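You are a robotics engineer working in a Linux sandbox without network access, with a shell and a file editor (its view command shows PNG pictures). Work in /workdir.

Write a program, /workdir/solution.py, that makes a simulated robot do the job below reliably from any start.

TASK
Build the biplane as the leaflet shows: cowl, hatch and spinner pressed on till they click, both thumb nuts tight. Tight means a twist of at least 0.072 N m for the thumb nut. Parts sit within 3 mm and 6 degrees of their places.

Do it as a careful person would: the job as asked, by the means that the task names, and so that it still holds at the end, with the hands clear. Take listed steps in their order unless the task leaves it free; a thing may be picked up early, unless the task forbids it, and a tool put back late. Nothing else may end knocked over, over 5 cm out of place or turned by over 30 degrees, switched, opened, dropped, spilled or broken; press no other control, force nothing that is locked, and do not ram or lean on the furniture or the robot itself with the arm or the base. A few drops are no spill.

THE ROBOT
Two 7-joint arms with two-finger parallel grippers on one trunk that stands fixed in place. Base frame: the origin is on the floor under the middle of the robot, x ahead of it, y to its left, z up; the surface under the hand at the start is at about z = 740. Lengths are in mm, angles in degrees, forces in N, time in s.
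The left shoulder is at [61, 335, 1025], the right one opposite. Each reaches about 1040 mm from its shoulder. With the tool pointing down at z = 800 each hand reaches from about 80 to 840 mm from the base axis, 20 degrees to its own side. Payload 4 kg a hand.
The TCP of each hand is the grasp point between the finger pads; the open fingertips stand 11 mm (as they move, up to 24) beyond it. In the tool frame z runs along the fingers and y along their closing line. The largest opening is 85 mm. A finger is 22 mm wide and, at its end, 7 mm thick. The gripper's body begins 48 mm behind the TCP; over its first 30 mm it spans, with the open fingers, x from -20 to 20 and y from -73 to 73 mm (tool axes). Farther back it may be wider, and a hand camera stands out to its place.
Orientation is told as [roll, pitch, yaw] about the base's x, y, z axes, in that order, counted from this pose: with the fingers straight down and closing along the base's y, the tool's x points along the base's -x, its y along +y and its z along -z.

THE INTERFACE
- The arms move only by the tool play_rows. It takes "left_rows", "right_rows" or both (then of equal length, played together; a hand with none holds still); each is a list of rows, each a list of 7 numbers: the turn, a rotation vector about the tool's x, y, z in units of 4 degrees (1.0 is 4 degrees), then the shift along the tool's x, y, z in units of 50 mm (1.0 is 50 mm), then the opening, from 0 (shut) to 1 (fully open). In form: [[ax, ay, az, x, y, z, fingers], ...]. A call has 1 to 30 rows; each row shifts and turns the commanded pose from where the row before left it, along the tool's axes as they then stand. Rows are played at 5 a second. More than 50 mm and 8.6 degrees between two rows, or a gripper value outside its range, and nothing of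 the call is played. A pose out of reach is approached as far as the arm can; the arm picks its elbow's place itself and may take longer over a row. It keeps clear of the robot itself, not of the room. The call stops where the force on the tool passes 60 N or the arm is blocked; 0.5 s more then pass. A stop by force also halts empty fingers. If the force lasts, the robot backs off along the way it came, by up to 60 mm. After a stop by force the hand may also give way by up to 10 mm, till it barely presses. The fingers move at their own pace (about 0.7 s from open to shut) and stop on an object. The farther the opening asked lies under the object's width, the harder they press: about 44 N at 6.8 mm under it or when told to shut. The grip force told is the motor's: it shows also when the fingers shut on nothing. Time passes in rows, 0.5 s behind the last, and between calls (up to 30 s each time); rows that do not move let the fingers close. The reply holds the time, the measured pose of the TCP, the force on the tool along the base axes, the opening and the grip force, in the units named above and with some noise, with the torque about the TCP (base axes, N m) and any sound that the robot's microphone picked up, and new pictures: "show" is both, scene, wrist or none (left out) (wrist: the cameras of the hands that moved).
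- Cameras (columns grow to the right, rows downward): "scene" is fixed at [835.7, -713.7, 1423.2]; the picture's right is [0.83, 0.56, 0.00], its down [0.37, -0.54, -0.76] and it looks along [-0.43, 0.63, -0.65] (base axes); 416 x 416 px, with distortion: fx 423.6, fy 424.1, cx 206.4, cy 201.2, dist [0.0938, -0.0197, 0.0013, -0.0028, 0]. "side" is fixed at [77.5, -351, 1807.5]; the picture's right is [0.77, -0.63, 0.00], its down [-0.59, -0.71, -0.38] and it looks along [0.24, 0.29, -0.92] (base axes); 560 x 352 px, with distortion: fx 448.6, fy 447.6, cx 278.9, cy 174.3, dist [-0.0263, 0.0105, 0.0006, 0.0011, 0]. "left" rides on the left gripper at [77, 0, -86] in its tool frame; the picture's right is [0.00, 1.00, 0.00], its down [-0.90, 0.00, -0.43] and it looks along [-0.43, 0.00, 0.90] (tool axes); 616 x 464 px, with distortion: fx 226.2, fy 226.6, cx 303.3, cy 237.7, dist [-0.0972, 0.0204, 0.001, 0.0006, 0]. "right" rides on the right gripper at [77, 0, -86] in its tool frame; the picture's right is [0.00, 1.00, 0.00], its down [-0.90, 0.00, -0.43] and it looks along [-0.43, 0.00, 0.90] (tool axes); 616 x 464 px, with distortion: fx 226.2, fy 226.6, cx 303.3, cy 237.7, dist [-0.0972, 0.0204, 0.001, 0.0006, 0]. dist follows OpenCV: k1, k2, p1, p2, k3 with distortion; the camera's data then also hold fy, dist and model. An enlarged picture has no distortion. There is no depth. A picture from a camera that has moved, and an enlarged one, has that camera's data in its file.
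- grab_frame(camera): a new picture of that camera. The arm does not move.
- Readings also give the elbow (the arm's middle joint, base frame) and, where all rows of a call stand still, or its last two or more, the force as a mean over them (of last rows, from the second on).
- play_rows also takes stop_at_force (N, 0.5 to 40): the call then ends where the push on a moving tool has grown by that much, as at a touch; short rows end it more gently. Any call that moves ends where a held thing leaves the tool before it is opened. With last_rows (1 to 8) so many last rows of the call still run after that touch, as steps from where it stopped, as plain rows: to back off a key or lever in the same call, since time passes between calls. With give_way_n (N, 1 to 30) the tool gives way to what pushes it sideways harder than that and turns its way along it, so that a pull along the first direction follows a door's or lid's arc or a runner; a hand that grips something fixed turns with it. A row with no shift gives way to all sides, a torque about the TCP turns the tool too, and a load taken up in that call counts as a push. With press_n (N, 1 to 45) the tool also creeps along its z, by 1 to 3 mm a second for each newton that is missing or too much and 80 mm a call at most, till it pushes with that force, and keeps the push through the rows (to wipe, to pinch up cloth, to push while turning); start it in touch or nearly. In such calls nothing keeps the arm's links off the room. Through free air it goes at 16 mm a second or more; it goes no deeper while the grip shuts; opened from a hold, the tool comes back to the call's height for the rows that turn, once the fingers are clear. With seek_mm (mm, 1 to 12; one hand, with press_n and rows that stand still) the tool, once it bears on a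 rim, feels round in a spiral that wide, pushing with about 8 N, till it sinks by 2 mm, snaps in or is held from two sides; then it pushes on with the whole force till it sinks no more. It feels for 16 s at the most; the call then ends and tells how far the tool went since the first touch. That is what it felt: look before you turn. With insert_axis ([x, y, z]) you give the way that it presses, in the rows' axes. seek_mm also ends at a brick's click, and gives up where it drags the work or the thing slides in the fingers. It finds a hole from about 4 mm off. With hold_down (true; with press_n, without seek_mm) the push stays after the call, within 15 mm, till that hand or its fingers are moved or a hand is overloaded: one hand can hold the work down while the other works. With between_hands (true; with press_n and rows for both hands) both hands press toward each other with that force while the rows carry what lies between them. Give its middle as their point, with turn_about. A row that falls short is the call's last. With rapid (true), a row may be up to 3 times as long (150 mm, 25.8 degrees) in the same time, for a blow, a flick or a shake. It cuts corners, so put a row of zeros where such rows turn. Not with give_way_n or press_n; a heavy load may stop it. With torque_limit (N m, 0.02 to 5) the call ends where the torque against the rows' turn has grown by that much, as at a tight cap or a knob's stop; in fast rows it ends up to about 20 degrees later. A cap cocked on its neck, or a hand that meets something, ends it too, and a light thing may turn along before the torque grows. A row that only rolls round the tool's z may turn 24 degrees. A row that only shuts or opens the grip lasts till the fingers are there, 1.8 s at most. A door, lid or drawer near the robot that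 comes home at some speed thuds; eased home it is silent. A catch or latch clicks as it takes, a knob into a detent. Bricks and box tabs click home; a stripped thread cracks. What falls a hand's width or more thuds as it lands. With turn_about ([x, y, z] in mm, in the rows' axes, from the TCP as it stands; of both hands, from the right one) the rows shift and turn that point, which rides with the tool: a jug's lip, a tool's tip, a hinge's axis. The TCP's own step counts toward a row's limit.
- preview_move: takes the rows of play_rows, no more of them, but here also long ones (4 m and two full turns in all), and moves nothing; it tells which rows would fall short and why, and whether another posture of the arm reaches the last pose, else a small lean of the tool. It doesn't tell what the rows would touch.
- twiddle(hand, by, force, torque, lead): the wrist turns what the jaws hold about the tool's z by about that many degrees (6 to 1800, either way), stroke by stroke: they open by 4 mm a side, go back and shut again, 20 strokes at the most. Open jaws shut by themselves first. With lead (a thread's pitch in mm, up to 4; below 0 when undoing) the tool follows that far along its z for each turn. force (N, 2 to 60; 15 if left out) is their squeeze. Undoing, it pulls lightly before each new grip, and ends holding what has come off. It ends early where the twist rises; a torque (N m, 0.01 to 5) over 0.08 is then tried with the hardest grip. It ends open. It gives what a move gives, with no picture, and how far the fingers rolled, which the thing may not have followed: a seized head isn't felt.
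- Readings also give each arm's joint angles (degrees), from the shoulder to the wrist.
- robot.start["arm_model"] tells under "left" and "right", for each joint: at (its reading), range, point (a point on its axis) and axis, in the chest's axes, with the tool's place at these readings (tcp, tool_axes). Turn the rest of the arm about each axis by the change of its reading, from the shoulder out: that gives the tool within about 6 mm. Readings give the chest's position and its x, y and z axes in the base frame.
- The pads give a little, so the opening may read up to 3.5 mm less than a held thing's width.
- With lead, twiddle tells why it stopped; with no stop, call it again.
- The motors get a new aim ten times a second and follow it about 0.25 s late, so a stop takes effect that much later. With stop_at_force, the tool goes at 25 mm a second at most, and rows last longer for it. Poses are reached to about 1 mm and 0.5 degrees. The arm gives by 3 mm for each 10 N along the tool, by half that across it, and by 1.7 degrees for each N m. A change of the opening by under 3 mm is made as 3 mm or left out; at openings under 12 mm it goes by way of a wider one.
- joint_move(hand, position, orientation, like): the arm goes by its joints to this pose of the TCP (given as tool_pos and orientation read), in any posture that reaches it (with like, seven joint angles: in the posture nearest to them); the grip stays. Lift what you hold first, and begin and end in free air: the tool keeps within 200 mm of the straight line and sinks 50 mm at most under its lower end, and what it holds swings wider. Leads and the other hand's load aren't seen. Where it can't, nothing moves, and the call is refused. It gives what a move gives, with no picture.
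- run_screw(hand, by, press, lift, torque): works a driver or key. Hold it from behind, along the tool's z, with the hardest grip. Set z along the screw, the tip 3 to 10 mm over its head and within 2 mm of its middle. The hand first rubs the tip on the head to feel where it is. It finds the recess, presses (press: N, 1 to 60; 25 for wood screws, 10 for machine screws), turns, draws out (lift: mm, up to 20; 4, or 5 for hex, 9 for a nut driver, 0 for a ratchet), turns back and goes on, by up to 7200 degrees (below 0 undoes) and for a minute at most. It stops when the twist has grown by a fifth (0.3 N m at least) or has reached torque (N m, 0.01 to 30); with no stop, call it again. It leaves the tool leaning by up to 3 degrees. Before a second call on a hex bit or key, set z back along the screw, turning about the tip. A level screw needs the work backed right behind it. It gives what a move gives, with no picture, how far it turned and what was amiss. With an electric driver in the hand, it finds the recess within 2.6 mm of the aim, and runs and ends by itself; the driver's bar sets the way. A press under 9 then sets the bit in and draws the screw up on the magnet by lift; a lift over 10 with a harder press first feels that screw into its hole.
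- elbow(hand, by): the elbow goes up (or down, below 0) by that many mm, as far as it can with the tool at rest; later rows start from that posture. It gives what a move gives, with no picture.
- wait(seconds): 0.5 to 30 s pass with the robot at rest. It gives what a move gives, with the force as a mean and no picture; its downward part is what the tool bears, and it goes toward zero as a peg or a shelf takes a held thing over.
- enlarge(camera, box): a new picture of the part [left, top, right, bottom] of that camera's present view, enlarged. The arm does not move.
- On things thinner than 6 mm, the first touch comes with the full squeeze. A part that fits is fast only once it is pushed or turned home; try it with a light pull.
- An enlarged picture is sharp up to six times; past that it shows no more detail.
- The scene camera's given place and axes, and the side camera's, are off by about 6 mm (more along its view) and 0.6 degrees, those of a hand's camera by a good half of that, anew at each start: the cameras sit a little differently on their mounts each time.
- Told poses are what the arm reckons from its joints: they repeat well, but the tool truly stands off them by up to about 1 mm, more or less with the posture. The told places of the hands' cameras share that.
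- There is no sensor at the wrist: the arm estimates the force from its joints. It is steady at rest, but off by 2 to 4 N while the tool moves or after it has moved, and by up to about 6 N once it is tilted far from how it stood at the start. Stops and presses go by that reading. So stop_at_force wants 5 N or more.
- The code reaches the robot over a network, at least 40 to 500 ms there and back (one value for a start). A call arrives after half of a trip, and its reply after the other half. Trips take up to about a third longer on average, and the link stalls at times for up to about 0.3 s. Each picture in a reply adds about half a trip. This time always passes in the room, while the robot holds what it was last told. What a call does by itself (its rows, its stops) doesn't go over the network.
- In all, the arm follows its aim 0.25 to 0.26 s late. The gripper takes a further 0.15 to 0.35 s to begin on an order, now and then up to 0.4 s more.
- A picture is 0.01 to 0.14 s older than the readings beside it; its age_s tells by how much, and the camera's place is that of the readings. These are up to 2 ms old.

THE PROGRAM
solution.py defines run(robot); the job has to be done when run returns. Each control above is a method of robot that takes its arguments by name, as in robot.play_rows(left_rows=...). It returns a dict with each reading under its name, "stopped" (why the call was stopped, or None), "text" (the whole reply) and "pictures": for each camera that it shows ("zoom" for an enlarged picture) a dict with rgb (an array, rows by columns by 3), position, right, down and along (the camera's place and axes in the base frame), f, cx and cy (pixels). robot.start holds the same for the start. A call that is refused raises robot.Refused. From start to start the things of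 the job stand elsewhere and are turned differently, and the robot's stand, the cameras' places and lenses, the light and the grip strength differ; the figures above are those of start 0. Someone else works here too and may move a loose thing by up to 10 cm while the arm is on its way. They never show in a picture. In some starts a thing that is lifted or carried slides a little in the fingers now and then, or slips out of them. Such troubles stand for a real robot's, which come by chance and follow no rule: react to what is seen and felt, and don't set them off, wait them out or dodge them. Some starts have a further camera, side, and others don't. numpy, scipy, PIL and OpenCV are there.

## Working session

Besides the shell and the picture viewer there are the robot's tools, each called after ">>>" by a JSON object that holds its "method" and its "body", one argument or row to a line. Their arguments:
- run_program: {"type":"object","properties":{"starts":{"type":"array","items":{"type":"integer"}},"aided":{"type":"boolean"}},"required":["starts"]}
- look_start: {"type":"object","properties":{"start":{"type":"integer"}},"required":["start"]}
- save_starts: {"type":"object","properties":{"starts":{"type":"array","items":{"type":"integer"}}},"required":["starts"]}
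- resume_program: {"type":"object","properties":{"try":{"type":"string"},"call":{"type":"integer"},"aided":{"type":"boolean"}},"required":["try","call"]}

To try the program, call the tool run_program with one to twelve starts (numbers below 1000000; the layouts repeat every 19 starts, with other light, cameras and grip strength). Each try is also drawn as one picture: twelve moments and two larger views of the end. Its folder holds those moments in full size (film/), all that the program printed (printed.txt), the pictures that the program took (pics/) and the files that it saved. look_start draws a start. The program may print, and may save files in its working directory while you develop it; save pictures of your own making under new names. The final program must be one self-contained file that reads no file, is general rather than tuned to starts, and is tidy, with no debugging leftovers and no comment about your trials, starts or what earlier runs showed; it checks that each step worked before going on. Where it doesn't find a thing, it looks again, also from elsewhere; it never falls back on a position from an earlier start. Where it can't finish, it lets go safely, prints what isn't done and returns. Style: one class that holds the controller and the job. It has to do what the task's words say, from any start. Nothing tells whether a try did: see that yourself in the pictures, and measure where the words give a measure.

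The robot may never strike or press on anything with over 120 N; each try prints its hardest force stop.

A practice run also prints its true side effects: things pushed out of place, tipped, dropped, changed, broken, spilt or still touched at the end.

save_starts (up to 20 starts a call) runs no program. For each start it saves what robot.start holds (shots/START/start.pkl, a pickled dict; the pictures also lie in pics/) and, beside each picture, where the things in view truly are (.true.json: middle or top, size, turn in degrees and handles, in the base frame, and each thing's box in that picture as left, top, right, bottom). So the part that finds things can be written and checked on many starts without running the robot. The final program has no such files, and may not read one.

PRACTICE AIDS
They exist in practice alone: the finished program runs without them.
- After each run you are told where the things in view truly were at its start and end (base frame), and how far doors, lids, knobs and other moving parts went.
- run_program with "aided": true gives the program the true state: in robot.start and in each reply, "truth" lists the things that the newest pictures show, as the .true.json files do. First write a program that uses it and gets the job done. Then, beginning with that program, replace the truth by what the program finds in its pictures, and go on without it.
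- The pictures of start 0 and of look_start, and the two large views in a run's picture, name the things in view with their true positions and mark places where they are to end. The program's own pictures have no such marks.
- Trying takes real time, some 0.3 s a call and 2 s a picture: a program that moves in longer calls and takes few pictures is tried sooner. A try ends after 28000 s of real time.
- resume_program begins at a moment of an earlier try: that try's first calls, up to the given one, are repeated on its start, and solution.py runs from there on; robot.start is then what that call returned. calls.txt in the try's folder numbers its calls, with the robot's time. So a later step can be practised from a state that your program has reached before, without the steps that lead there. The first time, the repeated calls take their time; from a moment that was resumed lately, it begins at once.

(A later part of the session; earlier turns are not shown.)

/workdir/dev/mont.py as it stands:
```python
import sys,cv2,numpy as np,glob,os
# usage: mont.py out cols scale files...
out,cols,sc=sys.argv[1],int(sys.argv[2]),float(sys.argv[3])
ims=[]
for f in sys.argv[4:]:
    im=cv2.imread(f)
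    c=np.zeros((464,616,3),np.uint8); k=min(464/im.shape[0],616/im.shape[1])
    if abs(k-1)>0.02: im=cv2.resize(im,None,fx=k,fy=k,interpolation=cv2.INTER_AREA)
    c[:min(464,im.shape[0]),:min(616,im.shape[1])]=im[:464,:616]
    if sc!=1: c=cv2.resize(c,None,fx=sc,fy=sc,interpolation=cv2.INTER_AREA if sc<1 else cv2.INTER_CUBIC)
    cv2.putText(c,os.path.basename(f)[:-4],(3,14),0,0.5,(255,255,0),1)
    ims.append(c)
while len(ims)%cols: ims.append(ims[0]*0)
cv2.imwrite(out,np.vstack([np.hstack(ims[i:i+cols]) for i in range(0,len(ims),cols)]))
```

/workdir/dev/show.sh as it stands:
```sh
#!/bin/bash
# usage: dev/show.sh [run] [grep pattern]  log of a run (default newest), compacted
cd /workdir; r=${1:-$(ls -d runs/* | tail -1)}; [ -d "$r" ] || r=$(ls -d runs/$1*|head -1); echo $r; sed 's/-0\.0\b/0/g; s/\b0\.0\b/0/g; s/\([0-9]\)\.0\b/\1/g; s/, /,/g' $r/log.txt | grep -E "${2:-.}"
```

```bash
cd /workdir; dev/show.sh 029_start102 "!!|DONE|PLAN|real|cowl" | cut -c1-200; dev/show.sh 029_start106 "!!|DONE|PLAN|real|nut" | cut -c1-200
```

```text
runs/029_start102
[76s c48] CHECKPOINT before battery call 48 real 23 cpu 3
[128s c75] cand16 cowl [[-120,-170]]
[141s c83] rec17 cowl 0.44 [-117.8,-168.7,10.7,-126.5,0.9,95.8] 4.3s
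[246s c138] cand26 cowl [[-136,275],[-139,354]]
[272s c153] rec27 cowl 0.48 [-143.3,361.8,-5.2,20.5,104,15.7] 4.1s
[304s c168] cand30 cowl [[-132,326],[-133,367],[-133,254],[238,144]]
[320s c178] rec31 cowl 0.46 [-143.2,361.6,-5.6,21.7,103.2,16.7] 4.0s
[334s c186] rec32 cowl 0.43 [-132.9,362.7,-2.2,16.8,-103.2,-12.8] 3.7s
[350s c194] cand33 cowl [[-135,276],[-138,334],[-137,376]]
[362s c202] rec34 cowl 0.35 [-122.7,278,-28.2,-136.8,-21.7,96.5] 4.6s
[376s c210] rec35 cowl 0.43 [-143.5,361.3,-6.4,14.2,103.8,11] 4.5s
[391s c218] rec36 cowl 0.46 [-133.6,360.7,-1.7,10.2,-103.6,-8.2] 4.4s
[407s c224] cand37 cowl []
[422s c230] cand38 cowl [[-138,271],[-137,371],[-137,328]]
[432s c236] cand39 cowl [[-190,-229],[241,137],[-194,-160]]
[482s c262] cand40 cowl [[-137,279],[6,417],[-135,358]]
[495s c270] rec41 cowl 0.29 [14.7,418.9,10.8,60.5,94.1,-16.7] 4.3s
[506s c296] PLAN battery left grip [0,0,15,0,0,0] gap 16 from [-125.6,-166.6,-0.1,0,0,-119.2] to [64,0,49,0,0,0] 1.2s
[556s c325] ==== DONE battery True rel seat [0.2,0,0.7,0.1,0.4,-0.2]
[556s c325] CHECKPOINT before receiver call 325 real 237 cpu 70
[561s c329] PLAN receiver left grip [0,0,11,0,0,0] gap 16 from [-104.6,99.6,1,0,0,18.3] to [-39.1,-0.4,53,0,0,0] 0.9s
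[599s c357] ==== DONE receiver True rel seat [-0.2,0.2,0.6,0.2,0.2,-0.2]
[599s c357] CHECKPOINT before hatch call 357 real 255 cpu 72
[616s c386] PLAN hatch left grip [0,0,2,0,0,0] gap 16 from [-109.1,-269.4,0.9,0,0,172.8] to [64.2,-0.1,60,0,0,0] 0.6s
[664s c418] ==== DONE hatch True rel seat [-0.1,0,1.1,-0.1,-0.2,0]
[664s c418] CHECKPOINT before cowl call 418 real 283 cpu 75
[664s c418] ==== MOUNT cowl
[685s c426] cand63 cowl []
[699s c433] cand64 cowl [[-137,275],[-137,354]]
[719s c446] rec65 cowl 0.47 [-143.5,361.7,-4.9,21.2,104.6,16] 4.7s
[733s c452] cand66 cowl [[-130,323],[-130,367],[-130,255],[238,148]]
[750s c462] rec67 cowl 0.43 [-132.4,362.8,-2.6,-132,-26.1,98.9] 5.1s
[765s c470] rec68 cowl 0.50 [-143.5,361.7,-4.1,83.2,81.9,60.8] 5.2s
[783s c478] cand69 cowl [[-135,276],[-136,355]]
[806s c490] cand70 cowl [[-136,271],[-138,329],[-137,371]]
[816s c498] rec71 cowl 0.44 [-132.5,362.6,-2.3,-133.5,-27.8,97.7] 4.9s
[831s c506] rec72 cowl 0.49 [-133.2,359.9,-2,6.3,-104.1,-7.5] 5.0s
[844s c512] cand73 cowl [[241,135],[-192,-246]]
[888s c534] cand74 cowl [[-136,279],[5,418],[-136,358],[-193,-133]]
[901s c542] rec75 cowl 0.31 [14.8,418.5,11.9,120,-57.8,85] 4.7s
[915s c548] cand76 cowl [[-192,-149]]
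[928s c558] cand77 cowl [[-138,275],[-136,354]]
[942s c567] rec78 cowl 0.37 [-122.5,277.7,-28.3,-138.7,-20.3,97.4] 4.6s
[956s c575] rec79 cowl 0.44 [-132.9,361.7,-1.9,15.3,-104.1,-11.6] 5.0s
[971s c581] cand80 cowl [[-131,325],[-134,253],[-131,367],[237,148],[-185,-149]]
[988s c591] rec81 cowl 0.43 [-132,364.1,-5.4,-132.3,-24.9,99.8] 5.1s
[1006s c603] rec82 cowl 0.45 [-143.8,361.3,-5,20.6,106.4,15] 4.8s
[1015s c607] cand83 cowl [[-134,276],[-135,335],[-136,375]]
[1030s c619] rec84 cowl 0.45 [-143.5,362.1,-5.3,15.5,104.4,11.9] 5.1s
[1045s c627] rec85 cowl 0.47 [-133.3,359.8,-2,5.3,-103.6,-7.3] 5.3s
[1063s c633] cand86 cowl []
[1077s c639] cand87 cowl [[-135,271],[-137,371],[-138,329]]
[1087s c645] cand88 cowl [[241,134],[-193,-233],[-194,-160]]
[1126s c669] cand89 cowl [[-136,279],[5,419],[-135,358]]
[1139s c677] rec90 cowl 0.28 [13.2,417.8,10.2,118,-68.2,89.3] 4.8s
[1149s c679] CHECKPOINT end call 679 real 492 cpu 154
runs/029_start106
[66s c47] CHECKPOINT before battery call 47 real 21 cpu 3
[140s c92] cand19 left nut [[-132,249],[5,-142],[-183,59],[-183,128],[-183,-23],[-182,205],[-183,181],[-183,163],[-183,-342],[-183,149]]
[151s c100] rec20 left nut 0.30 [-136.8,256.2,1.6,-33.9,-124.8,89.8] 2.3s
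[172s c111] rec21 left nut 0.80 [4.8,-141.9,0.4,0,0,-4.9] 1.3s
[172s c111] cand22 right nut [[-132,249],[-183,59],[-183,128],[-183,-23],[-182,205],[-183,181],[-183,163],[-183,21],[-183,-342],[-183,149]]
[193s c122] rec23 right nut 0.33 [-143.8,245.6,-1.7,-68.6,26.9,-21.1] 2.5s
[207s c134] cand24 right nut [[-196,447]]
[221s c144] cand25 right nut [[-133,323],[-132,259],[-132,372],[-173,-322],[-134,295]]
[238s c155] rec26 right nut 0.36 [-137,317.6,-1.5,-59.1,44.3,48.6] 2.5s
[249s c163] rec27 right nut 0.39 [-132.4,263,-5.5,99.7,-36.3,-106.1] 2.4s
[260s c171] rec28 right nut 0.26 [-137.3,346.5,7.1,-86.4,71.7,55] 2.6s
[265s c175] cand29 right nut [[-179,-312],[14,489],[33,483],[152,483]]
[280s c187] rec30 right nut 0.70 [-178.5,-327.1,-14.8,-5.1,3.3,-18.1] 2.3s
[280s c189] PLAN battery right grip [0,0,15,0,0,0] gap 16 from [-101,-278.9,-0.2,0,0,159.3] to [64,0,49,0,0,0] 1.1s
[321s c218] ==== DONE battery True rel seat [0.1,0,0.6,0.2,0.3,-0.8]
[321s c218] CHECKPOINT before receiver call 218 real 140 cpu 37
[331s c223] PLAN receiver left grip [0,0,11,0,0,0] gap 16 from [22.2,327.3,0.3,0,0,6.1] to [-38.6,-0.2,53,0,0,0] 1.0s
[376s c252] ==== DONE receiver True rel seat [0.4,0.3,0.6,-0.3,-0.1,-0.4]
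[376s c252] CHECKPOINT before hatch call 252 real 164 cpu 40
[386s c257] PLAN hatch right grip [0,0,2,0,0,0] gap 16 from [-95.6,-212.4,0.2,0,0,25.3] to [64.7,-1.3,60,0,0,-0.1] 0.5s
[426s c289] ==== DONE hatch True rel seat [-0.1,0,0.5,0.2,-0.4,-0.1]
[426s c289] CHECKPOINT before cowl call 289 real 187 cpu 41
[432s c293] PLAN cowl left grip [0,0,2,0,0,0] gap 16 from [-114.2,137.7,0.8,0,0,-106.8] to [-38.2,-0.1,60,0,0,0] 0.4s
[475s c325] ==== DONE cowl True rel seat [0.1,-0.1,0.7,0.2,-0.3,-0.2]
[475s c325] CHECKPOINT before motor call 325 real 209 cpu 43
[479s c329] PLAN motor left grip [-21,0,-6,0,0,0] gap 16 from [-20.8,235,16,0,0,0] to [-57.4,-1,44,0,0,-0.1] 0.4s
[516s c357] ==== DONE motor True rel seat [0.1,0.2,0.4,0.4,-1.7,0.1]
[516s c357] CHECKPOINT before propeller call 357 real 228 cpu 45
[520s c361] PLAN propeller left grip [-4,0,-7,0,0,0] gap 16 from [-14.8,335,30,0,0,0] to [-86.3,-1,44,0,0,-0.2] 0.4s
[559s c392] ==== DONE propeller True rel seat [0,0,-0.1,-2.1,-1.5,0.1]
[559s c392] CHECKPOINT before spinner call 392 real 247 cpu 46
[568s c397] PLAN spinner right grip [-12,0,-6,0,0,0] gap 16 from [-52.2,-340,30,0,-3.5,0] to [-94.3,-1,44,0,0,-0.2] 0.3s
[618s c439] ==== DONE spinner True rel seat [-0.1,1.1,0.7,0.3,-1.7,0.4]
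[618s c439] CHECKPOINT before tailplane call 439 real 275 cpu 47
[624s c443] PLAN tailplane left grip [15,0,1,0,0,90] gap 16 from [70.5,305,12,0,0,0] to [149,-1.8,60,0,0,-0.2] 1.3s
[661s c471] ==== DONE tailplane True rel seat [0.5,0.5,0.3,0.1,0,0]
[661s c471] CHECKPOINT before fin call 471 real 300 cpu 50
[666s c475] PLAN fin left grip [5,0,18,0,0,0] gap 16 from [163.2,178.6,11,0,0,0] to [167.6,-0.3,66,0,0,-0.1] 0.6s
[701s c503] ==== DONE fin True rel seat [-0.3,0.9,-0.4,0.4,-0.5,-0.1]
[701s c503] CHECKPOINT before left wing call 503 real 318 cpu 52
[705s c507] PLAN left wing left grip [5,68,-4,0,0,-90] gap 16 from [158.7,239.3,12,0,0,0] to [1.3,18.9,25,0,0,-0.1] 0.9s
[750s c536] ==== DONE left wing True rel seat [-0.4,-0.5,0.5,-0.6,0.6,-0.8]
[750s c536] CHECKPOINT before right wing call 536 real 338 cpu 54
[756s c540] PLAN right wing right grip [5,-68,-4,0,0,90] gap 10 from [79,-239.2,12,0,0,0] to [1.1,-21,25,0,0,0] 2.2s
[795s c568] ==== DONE right wing True rel seat [0.2,0.9,1.3,1.3,-0.3,0]
[795s c568] CHECKPOINT before left strut call 568 real 360 cpu 58
[800s c572] PLAN left strut left grip [0,0,42,0,0,0] gap 16 from [97,135,8,0,0,0] to [0.3,108.7,33,0,0,0.3] 0.6s
[833s c600] ==== DONE left strut True rel seat [1.1,0.7,-1.3,-1.6,0,-0.5]
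[833s c600] CHECKPOINT before right strut call 600 real 377 cpu 60
[838s c604] PLAN right strut right grip [0,0,42,0,0,0] gap 16 from [97,-135,8,0,0,0] to [1.3,-107.3,33,0,0,0.3] 0.4s
[870s c632] ==== DONE right strut True rel seat [0.4,0.8,-1.7,1.3,-0.1,0.7]
[870s c632] CHECKPOINT before upper wing call 632 real 394 cpu 61
[874s c636] PLAN upper wing right grip [5,0,-4,0,0,90] gap 16 from [159,-240,12,0,0,0] to [0.8,0.7,112,0,0,0.3] 0.4s
[912s c664] ==== DONE upper wing True rel seat [-0.5,0.6,0.6,0.2,-0.4,-0.3]
[912s c664] CHECKPOINT before left nut call 664 real 413 cpu 63
[912s c664] ==== MOUNT left nut
[912s c664] NO PLAN left nut 3.7s
[912s c664] NO PLAN left nut 44.3s
[912s c664] !! TROUBLE left nut RuntimeError('no hand can get at the left nut')
[975s c685] cand133 left nut [[-136,248],[-183,198],[-183,170],[-183,-10],[256,50],[-183,220],[-183,16]]
[992s c697] rec134 left nut 0.34 [-142.6,245.8,-3.7,-63.2,33,-16.1] 2.9s
[1005s c709] cand135 left nut [[-24,342],[15,522]]
[1016s c721] rec136 left nut 0.24 [17.6,502.4,-19.7,-69.3,-25.8,-35.2] 2.9s
[1027s c727] cand137 left nut [[-132,374],[-131,257],[-132,328],[-132,294]]
[1043s c737] rec138 left nut 0.25 [-137.5,363.8,6.9,123.9,50.5,0.1] 2.8s
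[1053s c747] rec139 left nut 0.37 [-129,253.2,10.8,-32.3,-72.5,55.1] 2.9s
[1064s c757] rec140 left nut 0.34 [-138.8,329,19.7,118.8,54.1,83.8] 2.9s
[1070s c761] cand141 left nut [[151,490],[41,512],[149,513]]
[1097s c779] cand142 left nut []
[1111s c785] cand143 left nut [[-184,279],[90,473]]
[1129s c801] cand144 left nut [[248,103]]
[1150s c813] cand145 left nut [[315,452],[292,452]]
[1158s c816] !! NOT ARRIVED left [-4.78,22.39,2.12,-0.29,0.31,-2.45] None
[1179s c830] cand146 left nut [[-135,247],[-183,-205],[-183,-182],[-183,18],[-183,-12],[-183,62],[256,49],[-183,-60]]
[1193s c842] rec147 left nut 0.28 [-133.5,247.1,0.3,60.5,-90.5,-142.3] 2.9s
[1213s c858] cand148 left nut [[-185,-69],[-24,342],[-184,255],[89,469],[-184,-111],[-185,32],[-184,-192],[-185,7]]
[1249s c883] cand149 left nut [[-133,292],[-131,258],[-133,328],[-134,372]]
[1262s c889] !! NOT ARRIVED left [-8.12,0.79,-4.08,0.29,-0.12,-7.21] None
[1271s c897] rec150 left nut 0.25 [-129.4,287,-2.6,-109.4,-17.5,128.5] 2.8s
[1283s c907] rec151 left nut 0.44 [-135.1,267.8,8.6,89.2,-15.3,20.1] 2.8s
[1294s c917] rec152 left nut 0.34 [-141,323.2,19,90.4,70.1,71.9] 3.2s
[1300s c921] cand153 left nut [[39,524],[149,506],[56,527]]
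[1328s c939] cand154 left nut []
[1342s c945] cand155 left nut [[-184,292],[-185,333]]
[1356s c963] cand156 left nut [[248,104]]
[1367s c973] cand157 left nut [[-136,337],[273,122],[317,452]]
[1381s c981] rec158 left nut 0.51 [-141.3,339.9,1.2,97.3,-56,38.9] 2.9s
[1400s c991] CHECKPOINT end call 991 real 658 cpu 158
```

```bash
cd /workdir; dev/show.sh 029_start101 | awk '/c441\] CHECK/,/c530\]/' | cut -c1-220; echo; dev/show.sh 029_start101 | awk '/c857\] CHECK/,/c960\]/' | cut -c1-220
```

```text
[787s c441] CHECKPOINT before spinner call 441 real 355 cpu 88
[787s c441] ==== MOUNT spinner
[799s c447] PLAN spinner right grip [-12,0,-6,0,0,0] gap 16 from [-52.2,-340,30,0,-3.5,0] to [-96.2,-1.8,44,0,0,0.3] 0.4s
[806s c450] fit84 spinner 1.00 doubt 0.24 d [0.1,-0.5,0,0,0,0.8]
[811s c453] fingers right 0 -> 16.1 29.2
[831s c460] watch True [-53,148,148] [0.2,-22,-115]
[832s c463] fit85 motor 0.76 doubt 0.55 d [-0.7,0.2,0,0,0,-0.1]
[832s c463] fit86 motor 0.91 doubt 0.91 d [-0.9,-1.1,0.4,0,-0.1,-0.1]
[832s c463] fit87 spinner 0.74 doubt 0.40 d [3.5,-0.2,2.2,0,0.1,0]
[832s c463] fit88 spinner 0.70 doubt 0.39 d [3.5,-0.2,2.2,0,-0.3,0.2]
[832s c463] fit89 spinner 0.70 doubt 0.43 d [3.3,-0.1,2.6,0,0,0]
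[832s c463] fit90 spinner 0.58 doubt 0.31 d [3.4,-0.2,1.2,0,-0.9,0.1]
[832s c463] fit91 spinner 0.75 doubt 0.28 d [3.6,0.2,1.5,0,2.6,-0.1]
[832s c463] fit92 spinner 0.67 doubt 0.33 d [3.2,-0.2,-0.8,0,-3.9,0.1]
[844s c471] push stopped left [8.2,0,0.8] dF [-1,0,0] w 15.6
[849s c472] wiggle 1.6 [2.5,0.6,1] [1,0,0]
[853s c474] push stopped left [4.5,-0.5,0] dF [1,0,0] w 15.6
[868s c491] press False -0.4/2 -0.4/2 -0.2/3 -0.1/5 0.1/5 0.3/6 0.4/6 0.5/8 0.6/9 0.6/9 0.6/11 0.6/11 0.7/12 0.8/14 0.9/14 1/15 1.1/17
[868s c491] !! PATH right -1.6 2 hand of 3
[870s c492] !! PATH right -0.56 0 hand of 5
[874s c497] fit93 motor 0.78 doubt 0.55 d [-0.2,-0.3,0.1,0,-0.1,-0.1]
[874s c497] fit94 motor 0.89 doubt 0.88 d [-1.7,-2,0.8,0,-0.2,-0.2]
[874s c497] fit95 spinner 0.69 doubt 0.33 d [-0.2,0.1,0.3,0,-0.2,0]
[874s c497] fit96 spinner 0.75 doubt 0.39 d [-0.1,0,0.3,0,-1.8,0]
[874s c497] fit97 spinner 0.73 doubt 0.49 d [0.6,0.1,-0.5,0,0,0]
[874s c497] fit98 spinner 0.65 doubt 0.31 d [-0.8,0,0.3,0,-2.2,0]
[874s c497] fit99 spinner 0.70 doubt 0.18 d [1.5,0,-1.8,0,2.3,0]
[874s c497] fit100 spinner 0.53 doubt 1.25 d [1.6,-0.2,-4.1,0.1,-3.6,0.1]
[885s c505] push stopped left [8.7,-0.4,-0.5] dF [0,-1,0] w 15.6
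[891s c506] wiggle 1.6 [2.3,-0.1,-0.5] [-1,0,-2]
[893s c507] push free left [3.3,0.1,0.6] dF [-4,0,2] w 15.6
[910s c525] press False 0.9/1 0.9/3 0.9/3 1.2/5 1.2/5 1.3/6 1.3/6 1.4/8 1.5/9 1.6/10 1.6/11 1.8/11 2/13 2.3/13 2.6/14 2.8/15 3/16 3.2/16
[910s c525] !! PATH right -3.2 0 hand of 3
[911s c526] !! PATH right -1.35 0 hand of 6
[915s c531] fit101 motor 0.90 doubt 0.55 d [0.3,0.1,0.1,0,0,-0.1]
[915s c531] fit102 motor 0.93 doubt 0.85 d [-1.8,-2.2,1,0,-0.1,-0.1]
[915s c531] fit103 spinner 0.79 doubt 0.38 d [0.2,0,-0.2,0,-0.2,0]
[927s c539] push stopped left [7.8,-0.6,0.2] dF [-1,0,-1] w 15.6
[932s c540] wiggle 1.6 [3.5,-0.2,0] [2,-1,0]
[936s c542] push stopped left [3.2,-0.5,0] dF [-2,0,0] w 15.6
[954s c562] press False 0.8/0 0.8/1 0.8/1 0.9/3 1/4 1.1/5 1.1/6 1.1/6 1.3/8 1.4/8 1.4/10 1.8/11 2/11 2.2/11 2.3/13 2.5/13 2.7/14 3/16 3.2/15 3.5/16
[954s c562] !! PATH right -2.67 0 hand of 3
[956s c563] !! PATH right -1.5 0 hand of 6
[960s c568] fit104 motor 0.75 doubt 0.54 d [0,2.2,0,0,0,0.1]
[960s c568] fit105 motor 0.93 doubt 0.86 d [-1.5,-0.8,0.3,0,-0.1,-0.1]
[960s c568] fit106 spinner 0.75 doubt 0.34 d [-0.2,0.1,0.2,0,-0.3,0]
[960s c568] fit107 spinner 0.73 doubt 0.37 d [-0.3,0.1,0.3,0,-1.9,0]
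[960s c568] fit108 spinner 0.63 doubt 0.53 d [0.4,0.1,-0.4,0,0.3,0]
[960s c568] fit109 spinner 0.66 doubt 0.27 d [-0.8,0.1,0.3,0,-0.8,0]
[960s c568] fit110 spinner 0.73 doubt 0.19 d [1.5,0,-2.1,0,3.9,0]
[960s c568] fit111 spinner 0.61 doubt 0.40 d [-1.5,0.1,0.1,0,-5,0]
[972s c576] push stopped left [7.5,0,0] dF [-1,1,0] w 15.6
[996s c603] press False -3.1/1 -3.1/2 -3.1/3 -3.1/3 -2.9/4 -2.7/5 -1.5/0 1.2/1 1.3/2 1.3/2 1.5/4 1.5/5 1.6/5 1.8/7 1.8/7 1.8/9 2/10 2/10 2.1/11 2.4/11 3/13 3.1/13 3.4/14 3.5/14 3.8/16 3.9/16 4.2/18
[996s c603] !! PATH right -3 0 hand of 3
[998s c604] !! PATH right -1.55 0 hand of 6
[1002s c609] fit112 motor 0.88 doubt 0.56 d [-0.1,-1.6,0,0,0,0]
[1002s c609] fit113 motor 0.87 doubt 0.92 d [0.3,-2.3,0.8,0,-0.1,-0.2]
[1002s c609] fit114 spinner 0.74 doubt 0.32 d [0.4,0,-1.5,0,-0.1,0]
[1002s c609] fit115 spinner 0.72 doubt 0.42 d [0.6,0,-1.7,0,-1.5,0]
[1002s c609] fit116 spinner 0.66 doubt 0.20 d [1.7,0,-2.8,0,-1.6,0]
[1002s c609] fit117 spinner 0.67 doubt 0.40 d [-0.3,0,-1.4,0,-2.7,0]
[1002s c609] fit118 spinner 0.64 doubt 0.27 d [2,0.1,-2.7,0,2.6,0]
[1002s c609] fit119 spinner 0.46 doubt 0.51 d [0.1,0.2,-2.3,0,-2.7,0]
[1014s c617] push stopped left [6.9,-0.2,0.7] dF [0,0,0] w 15.6
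[1035s c640] press False -2.9/-0 -2.4/1 -1.9/1 -0.8/1 0.2/1 0.2/2 0.4/3 0.6/3 0.7/3 0.9/5 1.1/6 1.1/6 1.2/7 1.3/7 1.4/9 1.4/11 1.4/11 1.5/12 1.6/12 1.7/13 1.8/15 1.8/15 1.8/16
[1035s c640] !! PATH right -1.49 1 hand of 3
[1037s c641] !! PATH right -0.86 0 hand of 5
[1041s c646] fit120 motor 0.68 doubt 0.54 d [0.3,-0.6,0.1,0,0,0]
[1041s c646] fit121 motor 0.93 doubt 0.91 d [0.4,-1.6,0.5,0,-0.1,-0.1]
[1041s c646] fit122 spinner 0.77 doubt 0.26 d [0.4,0,-0.7,0,-0.1,0]
[1041s c646] fit123 spinner 0.75 doubt 0.30 d [0.5,0,-0.8,0,-0.7,0]
[1041s c646] fit124 spinner 0.67 doubt 0.18 d [1.1,0,-1.9,0,-0.6,0]
[1041s c646] fit125 spinner 0.75 doubt 0.33 d [-0.1,-0.2,-0.4,0,-4,0]
[1041s c646] fit126 spinner 0.62 doubt 0.22 d [1.3,0,-2.2,0,3.1,0]
[1041s c646] fit127 spinner 0.51 doubt 0.58 d [-1.8,-0.2,-0.4,0,-1.1,0]
[1053s c654] push stopped left [4.8,0.2,0.2] dF [0,0,0] w 15.6
[1071s c673] press False -0.7/2 -0.7/2 -0.6/3 -0.4/5 -0.3/5 -0.2/7 -0.1/7 0/8 0.2/8 0.3/10 0.6/10 0.8/11 1/11 1.1/13 1.1/14 1.2/14 1.3/16 1.3/16 1.4/17
[1071s c673] !! PATH right -1.45 1 hand of 3
[1073s c674] !! PATH right -1.15 0 hand of 5
[1076s c676] !! TROUBLE spinner RuntimeError('the spinner does not go home')
[1077s c677] fingers left 91.2 -> 85.2 0
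[1095s c685] push stopped left [0.3,-0.2,-7.6] dF [0,1,0] w 15.6
[1095s c685] RELEASE spinner rel seat [3.2,-138.5,-28.7,6.4,-29.9,-1.9]
[1097s c686] fingers right 26.1 -> 25.6 0.1
[1109s c695] rec128 spinner 0.95 [-85.6,-138.2,8.3,-133.1,1.3,3.3] 1.6s
[1131s c706] fit129 fuselage 0.95 doubt 0.10 d [2,-0.9,-0.1,0,0,-0.3]
[1131s c706] fit130 fuselage 0.96 doubt 0.10 d [0,-0.1,0,-0.1,0,0]
[1139s c710] PLAN spinner right grip [-18,0,4,-180,0,0] gap 10 from [-85.6,-138.2,8.3,166.8,0.7,-4.1] to [-94.3,-2.3,44,180,0,0] 1.3s
[1150s c714] fit131 spinner 0.96 doubt 0.22 d [0.1,-0.1,0,0,0,-0.8]
[1156s c717] fingers right 0 -> 15.6 29.4
[1164s c722] watch True [-50,147,148] [0.3,-22.1,-115.4]
[1165s c725] fit132 motor 0.76 doubt 0.54 d [-1.7,-0.5,-0.2,0,0,0.1]
[1165s c725] fit133 motor 0.90 doubt 0.89 d [-1.4,-1.2,0.5,0,-0.1,-0.1]
[1165s c725] fit134 spinner 0.58 doubt 0.24 d [0.1,-0.3,-2.4,0,-1.9,0]
[1165s c725] fit135 spinner 0.73 doubt 0.21 d [0.7,-0.2,-0.9,0,-7.8,0.1]
[1165s c725] fit136 spinner 0.77 doubt 0.22 d [0.8,-0.1,-0.4,0,2.2,0]
[1165s c725] fit137 spinner 0.71 doubt 0.30 d [1.8,0,-5.1,0,-6.4,0.1]
[1165s c725] fit138 spinner 0.54 doubt 0.37 d [0,0.1,1.6,0,3.6,-0.1]
[1165s c725] fit139 spinner 0.45 doubt 0.24 d [-11,-0.1,9,0,-1.3,0]
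[1177s c733] push stopped left [6.9,-0.3,-0.6] dF [-1,-1,2] w 15.6
[1197s c754] press False -2.9/1 -2.9/1 -2.8/3 -2.8/4 -2.7/4 -2.6/5 -2.4/7 -2.5/6 -2.4/8 -2.3/8 -2/10 -1.9/10 -1.7/11 -1.5/11 -0.8/13 -0.6/12 -0.3/15 -0.2/14 0/15 0.1/16 0.3/17
[1197s c754] !! PATH right -0.69 0 hand of 3
[1202s c760] fit140 motor 0.93 doubt 0.54 d [1.6,0.3,0.2,0,-0.1,0]
[1202s c760] fit141 motor 1.00 doubt 0.89 d [1.6,-1.5,0.2,0,-0.1,-0.1]
[1202s c760] fit142 spinner 0.75 doubt 0.19 d [-0.1,-0.2,0.2,0,-1.7,0]
[1202s c760] fit143 spinner 0.83 doubt 0.21 d [-0.1,-0.1,0.7,0,-3.9,0]
[1202s c760] fit144 spinner 0.78 doubt 0.21 d [-0.2,0,1.2,0,5.6,0]
[1202s c760] fit145 spinner 0.63 doubt 0.24 d [1.8,0.1,-3.8,0,0.3,0]
[1202s c760] fit146 spinner 0.42 doubt 0.57 d [-1.6,0,4.2,0,3.1,0]
[1202s c760] fit147 spinner 0.45 doubt 0.45 d [3.2,0.2,-8.3,0,-2.4,0]
[1215s c768] push stopped left [7.4,-0.2,-0.1] dF [-1,1,0] w 15.6
   c788 play_rows {'heard': 'snap'}
[1233s c788] press True -3.4/1 -3.2/2 -3.2/2 -3.1/4 -3.1/5 -3/5 -2.9/7 -2.8/6 -2.8/8 -0.3/7 -0.2/6 0.1/8 0.2/8 0/10 0.2/9 0.5/11 0.6/11 0.8/12 0.9/12 2/13
[1234s c789] RELEASE spinner rel seat [3,2.5,1.7,180,0.4,0.3]
[1237s c790] fingers right 25.6 -> 25.6 0.1
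[1240s c794] fit148 motor 0.87 doubt 0.19 d [0.3,1.4,0,0,0,0]
[1240s c794] fit149 motor 0.97 doubt 0.89 d [0.2,-0.5,0,0,-0.1,-0.1]
[1240s c794] fit150 spinner 0.98 doubt 0.13 d [-0.1,-0.1,0.8,0,-0.7,0.2]
[1240s c794] ==== DONE spinner True rel seat [1.8,2.5,1.2,-179.9,0,-1.5]
[1240s c794] CHECKPOINT before tailplane call 794 real 678 cpu 102
[1240s c794] ==== MOUNT tailplane
[1251s c799] PLAN tailplane left grip [15,0,1,0,0,90] gap 16 from [70.5,305,12,0,0,0] to [149,-2.3,60,0,0,0] 1.3s
[1259s c802] fit151 tailplane 0.95 doubt 0.09 d [1.2,-0.8,0.5,0,0,0]
[1266s c805] fingers left 0 -> 42 29
[1276s c810] watch True [206,-168,187] [0.2,-22,89.7]
[1277s c813] fit152 fuselage 0.99 doubt 0.29 d [1.8,1.2,0.3,-0.1,0.1,-0.1]
[1277s c813] fit153 fuselage 0.96 doubt 0.39 d [2.7,1.7,0.3,0.2,-0.2,-0.4]
[1277s c813] fit154 tailplane 0.95 doubt 0.08 d [-0.5,-0.5,-0.7,0.2,0.4,0]
[1289s c820] push free left [0.5,-0.3,-4.2] dF [1,0,6] w 42
[1290s c821] RELEASE tailplane rel seat [-0.2,0.3,1.3,-0.3,0,0.2]
[1292s c822] fingers left 52 -> 52.4 0.1
[1295s c826] fit155 fuselage 0.92 doubt 0.27 d [-0.9,-0.7,0.5,-0.1,0.1,-0.1]
[1295s c826] fit156 fuselage 0.94 doubt 0.41 d [0.8,0.2,0.5,0.1,-0.2,-0.4]
[1295s c826] fit157 tailplane 0.92 doubt 0.08 d [-0.1,0.3,0.1,0.1,0.1,0.2]
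[1295s c826] ==== DONE tailplane True rel seat [0,0.3,0.6,0,0.2,0.2]
[1295s c826] CHECKPOINT before fin call 826 real 707 cpu 104
[1295s c826] ==== MOUNT fin
[1301s c830] PLAN fin left grip [5,0,18,0,0,0] gap 16 from [163.2,178.6,11,0,0,0] to [168,-2,66,0,0,-0.2] 0.5s
[1306s c833] fit158 fin 0.89 doubt 0.23 d [3,-1.9,0,0,0,0.2]
[1312s c836] fingers left 0 -> 4 25
[1321s c841] watch True [171,-167,213] [0.3,-22.2,89.8]
[1322s c844] fit159 tailplane 0.96 doubt 0.08 d [-0.1,-0.2,0.5,0,-0.2,0]
[1322s c844] fit160 tailplane 0.99 doubt 0.51 d [0.9,0.1,0.4,-0.1,-0.1,0]
[1322s c844] fit161 fin 0.89 doubt 0.13 d [0.6,-0.7,-1.6,0.3,-0.6,0]
[1335s c851] push free left [-0.5,0.4,-2.4] dF [0,-1,5] w 4
[1336s c852] RELEASE fin rel seat [0.4,0.3,-0.5,0,0,0.1]
[1337s c853] fingers left 14 -> 13.9 0.1
[1340s c857] fit162 tailplane 0.99 doubt 0.07 d [0.2,0,0,0,-0.1,0.1]
[1340s c857] fit163 tailplane 0.99 doubt 0.55 d [1.1,0.1,0.1,-0.1,0,0.1]
[1340s c857] fit164 fin 0.79 doubt 0.07 d [-0.2,-0.2,-1.1,-0.1,-1.1,-0.3]
[1340s c857] ==== DONE fin True rel seat [0.3,0,-0.1,-0.1,-1.1,0]
[1340s c857] CHECKPOINT before left wing call 857 real 727 cpu 106
[1340s c857] ==== MOUNT left wing
[1346s c861] PLAN left wing left grip [5,68,-4,0,0,-90] gap 16 from [158.7,239.3,12,0,0,0] to [1.8,17.6,25,0,0,-0.2] 0.9s
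[1357s c865] fit165 left wing 0.98 doubt 0.09 d [2,-1.3,0.5,-0.1,0,0]
[1363s c868] fingers left 0 -> 58 28.6
[1372s c873] watch True [-38,-52,179] [0.1,-22,89.8]
[1373s c876] fit166 fuselage 0.00 doubt inf d [0,0,0,0,0,0]
[1373s c876] fit167 fuselage 0.86 doubt 0.18 d [0.9,0.8,0.2,0.1,0,0]
[1373s c876] fit168 left wing 0.42 doubt 0.12 d [0.7,-0.7,-3.1,0.2,2.7,-0.6]
[1373s c876] fit169 left wing 0.55 doubt 0.11 d [0.7,-0.8,-4.3,1.8,0.7,-0.7]
[1373s c876] fit170 left wing 0.31 doubt 0.26 d [-0.6,-0.7,-5,0.6,13.1,-1.1]
[1373s c876] fit171 left wing 0.39 doubt 0.13 d [0.4,-0.8,-2.5,1.1,-10.9,-0.4]
[1373s c876] fit172 left wing 0.35 doubt 0.16 d [-4.6,0,-6.2,0.3,9.3,-1]
[1373s c876] fit173 left wing 0.29 doubt 0.16 d [1.4,0.6,0.7,-0.3,-18.5,-1.2]
[1386s c884] push stopped left [-0.5,-23,-0.5] dF [-1,2,1] w 57.1
[1392s c885] wiggle 1.6 [-0.3,-1.9,-0.3] [1,1,-1]
[1395s c887] push stopped left [0.1,-21.1,-0.2] dF [-1,0,0] w 57.1
[1400s c893] fit174 fuselage 0.00 doubt inf d [0,0,0,0,0,0]
[1400s c893] fit175 fuselage 0.42 doubt 0.24 d [2,-3.4,0.4,0.1,0.4,-0.9]
[1400s c893] fit176 fuselage 0.00 doubt inf d [0,0,0,0,0,0]
[1400s c893] fit177 fuselage 0.55 doubt 0.22 d [2.8,-4,1,0.4,0.1,-2]
[1400s c893] !! TROUBLE left wing RuntimeError('the fuselage is not to be seen in its place')
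[1417s c900] push stopped left [-1.2,0.4,-14.4] dF [0,1,0] w 57.1
[1417s c900] RELEASE left wing rel seat [-105.4,-276.6,-14.5,-0.1,0.1,0.3]
[1419s c901] fingers left 68 -> 68.8 0.1
[1442s c913] rec178 left wing 0.98 [-104.5,-257.4,0.5,0.1,-0.7,-1.7] 1.4s
[1465s c924] fit179 fuselage 0.83 doubt 0.17 d [1.3,-4.2,1.5,1.6,0.3,-2.1]
[1465s c924] fit180 fuselage 0.89 doubt 0.16 d [0,0.1,1.4,1.7,0.3,0]
[1477s c928] PLAN left wing right grip [5,68,0,0,0,-90] gap 16 from [-104.5,-257.4,0.6,0,0,-1.7] to [2.7,18.5,25,0,0,-0.2] 5.1s
[1485s c931] fit181 left wing 0.98 doubt 0.09 d [6.1,0.5,-0.3,0.1,0,2]
[1491s c934] fingers right 0 -> 58 28.9
[1499s c939] watch True [-36,280,178] [-0.1,-21.8,-92.7]
[1500s c942] fit182 fuselage 0.76 doubt 1.49 d [0,-2.6,0.3,0.1,0.1,0.1]
[1500s c942] fit183 fuselage 0.88 doubt 1.01 d [0.4,-2.9,1.4,0.2,0.1,0.2]
[1500s c942] fit184 fuselage 0.71 doubt 0.61 d [-0.1,-3.1,0,0,0,0.4]
[1500s c942] fit185 fuselage 0.96 doubt 1.13 d [-0.2,-6.1,-0.2,0.3,0,0.7]
[1500s c942] fit186 left wing 0.84 doubt 0.10 d [0.5,0.1,-0.9,-0.2,0.5,0.1]
[1512s c950] push stopped left [-1.5,-28.8,-0.8] dF [1,-2,0] w 58
[1518s c951] wiggle 1.6 [0.3,-1.9,0.7] [0,2,-1]
[1521s c953] push stopped left [-1.5,-27.1,-1.1] dF [2,0,1] w 58
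[1526s c959] fit187 fuselage 0.65 doubt 1.09 d [-0.4,-1.1,0.1,0,-0.1,-0.2]
[1526s c959] fit188 fuselage 0.43 doubt 1.50 d [0,0.8,-0.5,0,0,0]
[1526s c959] fit189 fuselage 0.75 doubt 6.00 d [0,-5.7,0,0,0,-0.2]
[1526s c959] fit190 fuselage 0.63 doubt 1.21 d [-2.9,-9.9,0.6,0.1,-0.1,-2.9]
[1526s c959] !! TROUBLE left wing RuntimeError('the fuselage is not to be seen in its place')
[1542s c966] push stopped left [0.1,0.4,-5.5] dF [-1,1,2] w 57.6
[1542s c966] RELEASE left wing rel seat [-105.9,-273.1,-23.5,0,-0.1,2.2]
[1544s c967] fingers right 68 -> 68.4 0.1
[1557s c976] rec191 left wing 0.96 [-102.5,-258.4,0.2,0,-0.9,2.4] 1.4s
[1581s c987] fit192 fuselage 0.80 doubt 0.18 d [4.5,-0.5,2.7,3.3,0.4,-5.6]
[1581s c987] fit193 fuselage 0.87 doubt 0.18 d [-0.4,-0.1,2.8,3.2,0.7,0]
[1592s c991] PLAN left wing right grip [5,68,0,0,0,-90] gap 16 from [-102.6,-258.4,0.3,0,0,2.4] to [2.2,15.4,25,0,0,0.2] 5.1s
[1600s c994] fit194 left wing 0.35 doubt 0.19 d [1.8,2.6,0,0,0,4.2]
[1600s c994] !! TROUBLE left wing RuntimeError('the left wing is not where it was')
[1602s c995] fingers right 80.4 -> 80.4 0
[1626s c1007] fit195 fuselage 0.90 doubt 0.18 d [0,-0.2,2.9,3.2,0.6,0]
[1626s c1007] fit196 fuselage 0.89 doubt 0.18 d [0,0,2.9,3.3,0.6,0]
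[1642s c1014] cand197 left wing [[-91,-203],[87,189],[123,-272],[-66,-215],[34,353],[236,-479],[291,230],[269,-528]]
[1651s c1022] rec198 left wing 0.98 [-82,-267.4,0.1,0,-0.8,8] 1.3s
[1651s c1024] PLAN left wing right grip [5,68,0,0,0,-90] gap 16 from [-82,-267.5,0.1,0,0,8] to [2.3,15.2,25,0,0,0.1] 5.1s
[1662s c1027] fit199 left wing 0.98 doubt 0.09 d [0.2,-0.1,0,0.1,0,-0.1]
[1668s c1030] fingers right 0 -> 58 28.2
   c1033 play_rows {'stopped': 'stopped in row 16 (right hand): the held thing left the tool','heard': 'thud'}
[1676s c1034] !! TROUBLE left wing RuntimeError('the left wing slipped out of the fingers')
[1678s c1035] fingers right 6 -> 6 0
[1702s c1047] fit200 fuselage 0.90 doubt 0.18 d [0.2,0.2,2.8,3.3,0.6,0]
[1702s c1047] fit201 fuselage 0.91 doubt 0.17 d [0,0,2.8,3.4,0.6,0]
[1719s c1054] cand202 left wing [[88,190],[-25,123],[126,-271],[34,352],[44,281],[113,370],[236,-481],[-192,-165],[285,216]]
[1744s c1066] rec203 left wing 0.51 [92.9,113.9,-40.9,22.8,120.2,74.9] 2.7s
[1757s c1074] rec204 left wing 0.99 [-14.3,54.8,0.6,-0.2,-0.6,9] 1.3s
[1757s c1076] PLAN left wing left grip [5,68,0,0,0,-90] gap 16 from [-14.4,54.8,0.4,0,0,9] to [2.5,15.4,25,0,0,0.1] 5.0s
[1772s c1079] fit205 left wing 0.98 doubt 0.08 d [0.4,0.2,0.3,-0.1,0,0.1]
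[1778s c1082] fingers left 0 -> 58 28.2
[1786s c1087] watch True [-37,-54,179] [0.3,-21.9,82.2]
[1787s c1090] fit206 fuselage 0.00 doubt inf d [0,0,0,0,0,0]
[1787s c1090] fit207 fuselage 0.48 doubt 0.34 d [1,0.3,0.8,-0.1,0.3,-0.3]
[1787s c1090] fit208 fuselage 0.00 doubt inf d [0,0,0,0,0,0]
[1787s c1090] fit209 fuselage 0.49 doubt 0.43 d [2.2,0.6,0.6,-0.1,0,-0.5]
[1787s c1090] !! TROUBLE left wing RuntimeError('the fuselage is not to be seen in its place')
[1787s c1090] CHECKPOINT end call 1090 real 913 cpu 147

[1340s c857] CHECKPOINT before left wing call 857 real 727 cpu 106
[1340s c857] ==== MOUNT left wing
[1346s c861] PLAN left wing left grip [5,68,-4,0,0,-90] gap 16 from [158.7,239.3,12,0,0,0] to [1.8,17.6,25,0,0,-0.2] 0.9s
[1357s c865] fit165 left wing 0.98 doubt 0.09 d [2,-1.3,0.5,-0.1,0,0]
[1363s c868] fingers left 0 -> 58 28.6
[1372s c873] watch True [-38,-52,179] [0.1,-22,89.8]
[1373s c876] fit166 fuselage 0.00 doubt inf d [0,0,0,0,0,0]
[1373s c876] fit167 fuselage 0.86 doubt 0.18 d [0.9,0.8,0.2,0.1,0,0]
[1373s c876] fit168 left wing 0.42 doubt 0.12 d [0.7,-0.7,-3.1,0.2,2.7,-0.6]
[1373s c876] fit169 left wing 0.55 doubt 0.11 d [0.7,-0.8,-4.3,1.8,0.7,-0.7]
[1373s c876] fit170 left wing 0.31 doubt 0.26 d [-0.6,-0.7,-5,0.6,13.1,-1.1]
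[1373s c876] fit171 left wing 0.39 doubt 0.13 d [0.4,-0.8,-2.5,1.1,-10.9,-0.4]
[1373s c876] fit172 left wing 0.35 doubt 0.16 d [-4.6,0,-6.2,0.3,9.3,-1]
[1373s c876] fit173 left wing 0.29 doubt 0.16 d [1.4,0.6,0.7,-0.3,-18.5,-1.2]
[1386s c884] push stopped left [-0.5,-23,-0.5] dF [-1,2,1] w 57.1
[1392s c885] wiggle 1.6 [-0.3,-1.9,-0.3] [1,1,-1]
[1395s c887] push stopped left [0.1,-21.1,-0.2] dF [-1,0,0] w 57.1
[1400s c893] fit174 fuselage 0.00 doubt inf d [0,0,0,0,0,0]
[1400s c893] fit175 fuselage 0.42 doubt 0.24 d [2,-3.4,0.4,0.1,0.4,-0.9]
[1400s c893] fit176 fuselage 0.00 doubt inf d [0,0,0,0,0,0]
[1400s c893] fit177 fuselage 0.55 doubt 0.22 d [2.8,-4,1,0.4,0.1,-2]
[1400s c893] !! TROUBLE left wing RuntimeError('the fuselage is not to be seen in its place')
[1417s c900] push stopped left [-1.2,0.4,-14.4] dF [0,1,0] w 57.1
[1417s c900] RELEASE left wing rel seat [-105.4,-276.6,-14.5,-0.1,0.1,0.3]
[1419s c901] fingers left 68 -> 68.8 0.1
[1442s c913] rec178 left wing 0.98 [-104.5,-257.4,0.5,0.1,-0.7,-1.7] 1.4s
[1465s c924] fit179 fuselage 0.83 doubt 0.17 d [1.3,-4.2,1.5,1.6,0.3,-2.1]
[1465s c924] fit180 fuselage 0.89 doubt 0.16 d [0,0.1,1.4,1.7,0.3,0]
[1477s c928] PLAN left wing right grip [5,68,0,0,0,-90] gap 16 from [-104.5,-257.4,0.6,0,0,-1.7] to [2.7,18.5,25,0,0,-0.2] 5.1s
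[1485s c931] fit181 left wing 0.98 doubt 0.09 d [6.1,0.5,-0.3,0.1,0,2]
[1491s c934] fingers right 0 -> 58 28.9
[1499s c939] watch True [-36,280,178] [-0.1,-21.8,-92.7]
[1500s c942] fit182 fuselage 0.76 doubt 1.49 d [0,-2.6,0.3,0.1,0.1,0.1]
[1500s c942] fit183 fuselage 0.88 doubt 1.01 d [0.4,-2.9,1.4,0.2,0.1,0.2]
[1500s c942] fit184 fuselage 0.71 doubt 0.61 d [-0.1,-3.1,0,0,0,0.4]
[1500s c942] fit185 fuselage 0.96 doubt 1.13 d [-0.2,-6.1,-0.2,0.3,0,0.7]
[1500s c942] fit186 left wing 0.84 doubt 0.10 d [0.5,0.1,-0.9,-0.2,0.5,0.1]
[1512s c950] push stopped left [-1.5,-28.8,-0.8] dF [1,-2,0] w 58
[1518s c951] wiggle 1.6 [0.3,-1.9,0.7] [0,2,-1]
[1521s c953] push stopped left [-1.5,-27.1,-1.1] dF [2,0,1] w 58
[1526s c959] fit187 fuselage 0.65 doubt 1.09 d [-0.4,-1.1,0.1,0,-0.1,-0.2]
[1526s c959] fit188 fuselage 0.43 doubt 1.50 d [0,0.8,-0.5,0,0,0]
[1526s c959] fit189 fuselage 0.75 doubt 6.00 d [0,-5.7,0,0,0,-0.2]
[1526s c959] fit190 fuselage 0.63 doubt 1.21 d [-2.9,-9.9,0.6,0.1,-0.1,-2.9]
[1526s c959] !! TROUBLE left wing RuntimeError('the fuselage is not to be seen in its place')
[1542s c966] push stopped left [0.1,0.4,-5.5] dF [-1,1,2] w 57.6
[1542s c966] RELEASE left wing rel seat [-105.9,-273.1,-23.5,0,-0.1,2.2]
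[1544s c967] fingers right 68 -> 68.4 0.1
[1557s c976] rec191 left wing 0.96 [-102.5,-258.4,0.2,0,-0.9,2.4] 1.4s
[1581s c987] fit192 fuselage 0.80 doubt 0.18 d [4.5,-0.5,2.7,3.3,0.4,-5.6]
[1581s c987] fit193 fuselage 0.87 doubt 0.18 d [-0.4,-0.1,2.8,3.2,0.7,0]
[1592s c991] PLAN left wing right grip [5,68,0,0,0,-90] gap 16 from [-102.6,-258.4,0.3,0,0,2.4] to [2.2,15.4,25,0,0,0.2] 5.1s
[1600s c994] fit194 left wing 0.35 doubt 0.19 d [1.8,2.6,0,0,0,4.2]
[1600s c994] !! TROUBLE left wing RuntimeError('the left wing is not where it was')
[1602s c995] fingers right 80.4 -> 80.4 0
[1626s c1007] fit195 fuselage 0.90 doubt 0.18 d [0,-0.2,2.9,3.2,0.6,0]
[1626s c1007] fit196 fuselage 0.89 doubt 0.18 d [0,0,2.9,3.3,0.6,0]
[1642s c1014] cand197 left wing [[-91,-203],[87,189],[123,-272],[-66,-215],[34,353],[236,-479],[291,230],[269,-528]]
[1651s c1022] rec198 left wing 0.98 [-82,-267.4,0.1,0,-0.8,8] 1.3s
[1651s c1024] PLAN left wing right grip [5,68,0,0,0,-90] gap 16 from [-82,-267.5,0.1,0,0,8] to [2.3,15.2,25,0,0,0.1] 5.1s
[1662s c1027] fit199 left wing 0.98 doubt 0.09 d [0.2,-0.1,0,0.1,0,-0.1]
[1668s c1030] fingers right 0 -> 58 28.2
   c1033 play_rows {'stopped': 'stopped in row 16 (right hand): the held thing left the tool','heard': 'thud'}
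[1676s c1034] !! TROUBLE left wing RuntimeError('the left wing slipped out of the fingers')
[1678s c1035] fingers right 6 -> 6 0
[1702s c1047] fit200 fuselage 0.90 doubt 0.18 d [0.2,0.2,2.8,3.3,0.6,0]
[1702s c1047] fit201 fuselage 0.91 doubt 0.17 d [0,0,2.8,3.4,0.6,0]
[1719s c1054] cand202 left wing [[88,190],[-25,123],[126,-271],[34,352],[44,281],[113,370],[236,-481],[-192,-165],[285,216]]
[1744s c1066] rec203 left wing 0.51 [92.9,113.9,-40.9,22.8,120.2,74.9] 2.7s
[1757s c1074] rec204 left wing 0.99 [-14.3,54.8,0.6,-0.2,-0.6,9] 1.3s
[1757s c1076] PLAN left wing left grip [5,68,0,0,0,-90] gap 16 from [-14.4,54.8,0.4,0,0,9] to [2.5,15.4,25,0,0,0.1] 5.0s
[1772s c1079] fit205 left wing 0.98 doubt 0.08 d [0.4,0.2,0.3,-0.1,0,0.1]
[1778s c1082] fingers left 0 -> 58 28.2
[1786s c1087] watch True [-37,-54,179] [0.3,-21.9,82.2]
[1787s c1090] fit206 fuselage 0.00 doubt inf d [0,0,0,0,0,0]
[1787s c1090] fit207 fuselage 0.48 doubt 0.34 d [1,0.3,0.8,-0.1,0.3,-0.3]
[1787s c1090] fit208 fuselage 0.00 doubt inf d [0,0,0,0,0,0]
[1787s c1090] fit209 fuselage 0.49 doubt 0.43 d [2.2,0.6,0.6,-0.1,0,-0.5]
[1787s c1090] !! TROUBLE left wing RuntimeError('the fuselage is not to be seen in its place')
[1787s c1090] CHECKPOINT end call 1090 real 913 cpu 147
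```

View /workdir/runs/029_start101/film.png

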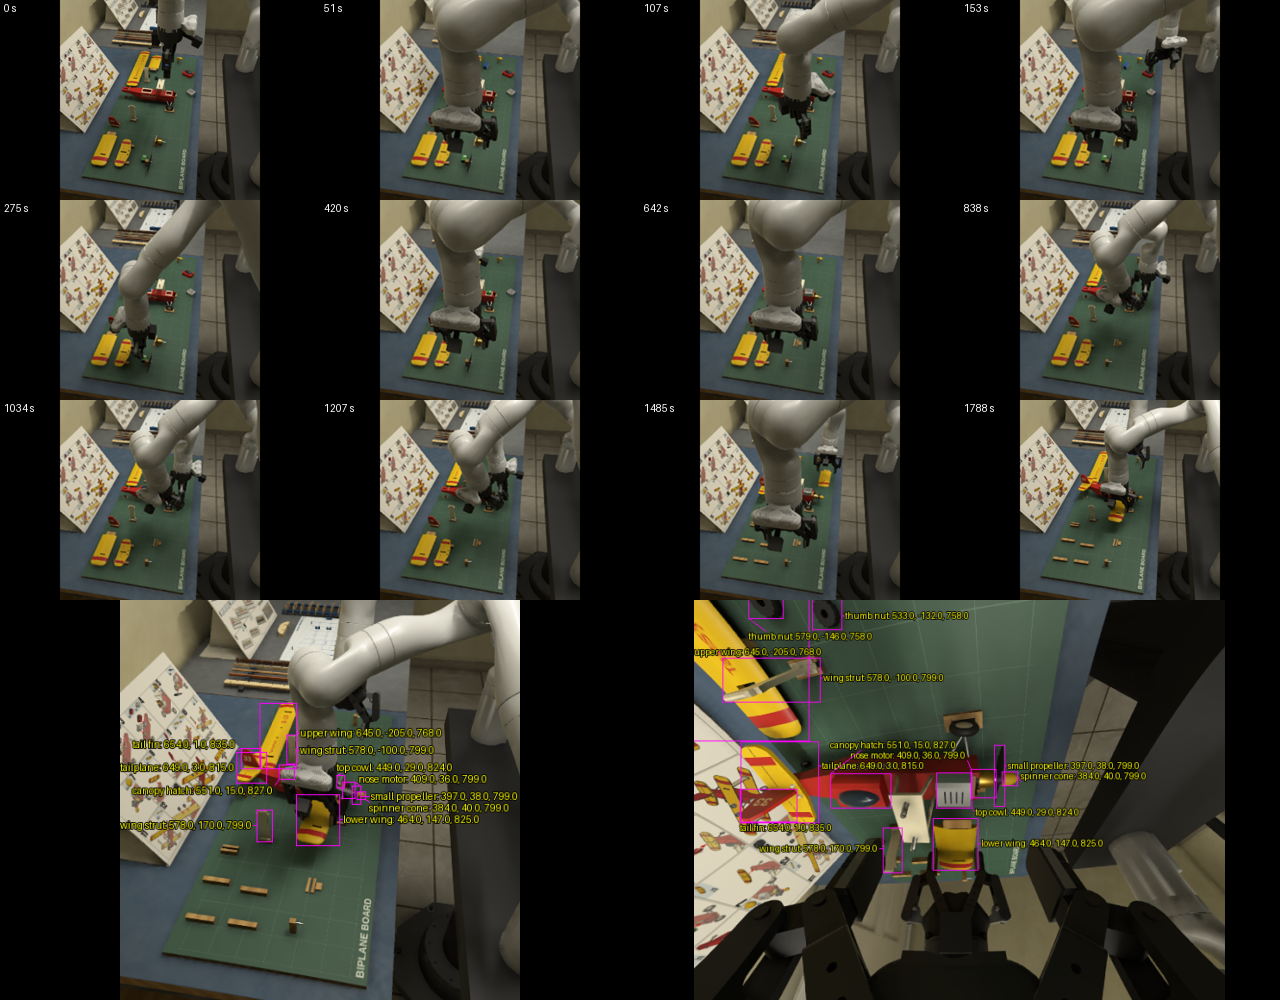

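```bash
cd /workdir; r=runs/029_start101; python3 dev/mont.py /tmp/m.jpg 3 0.8 $r/f087*_0.jpg $r/f087*_1.jpg $r/f103*_1.jpg $r/f169*_0.jpg $r/f169*_1.jpg $r/f186*_1.jpg
```

```text
(no output)
```

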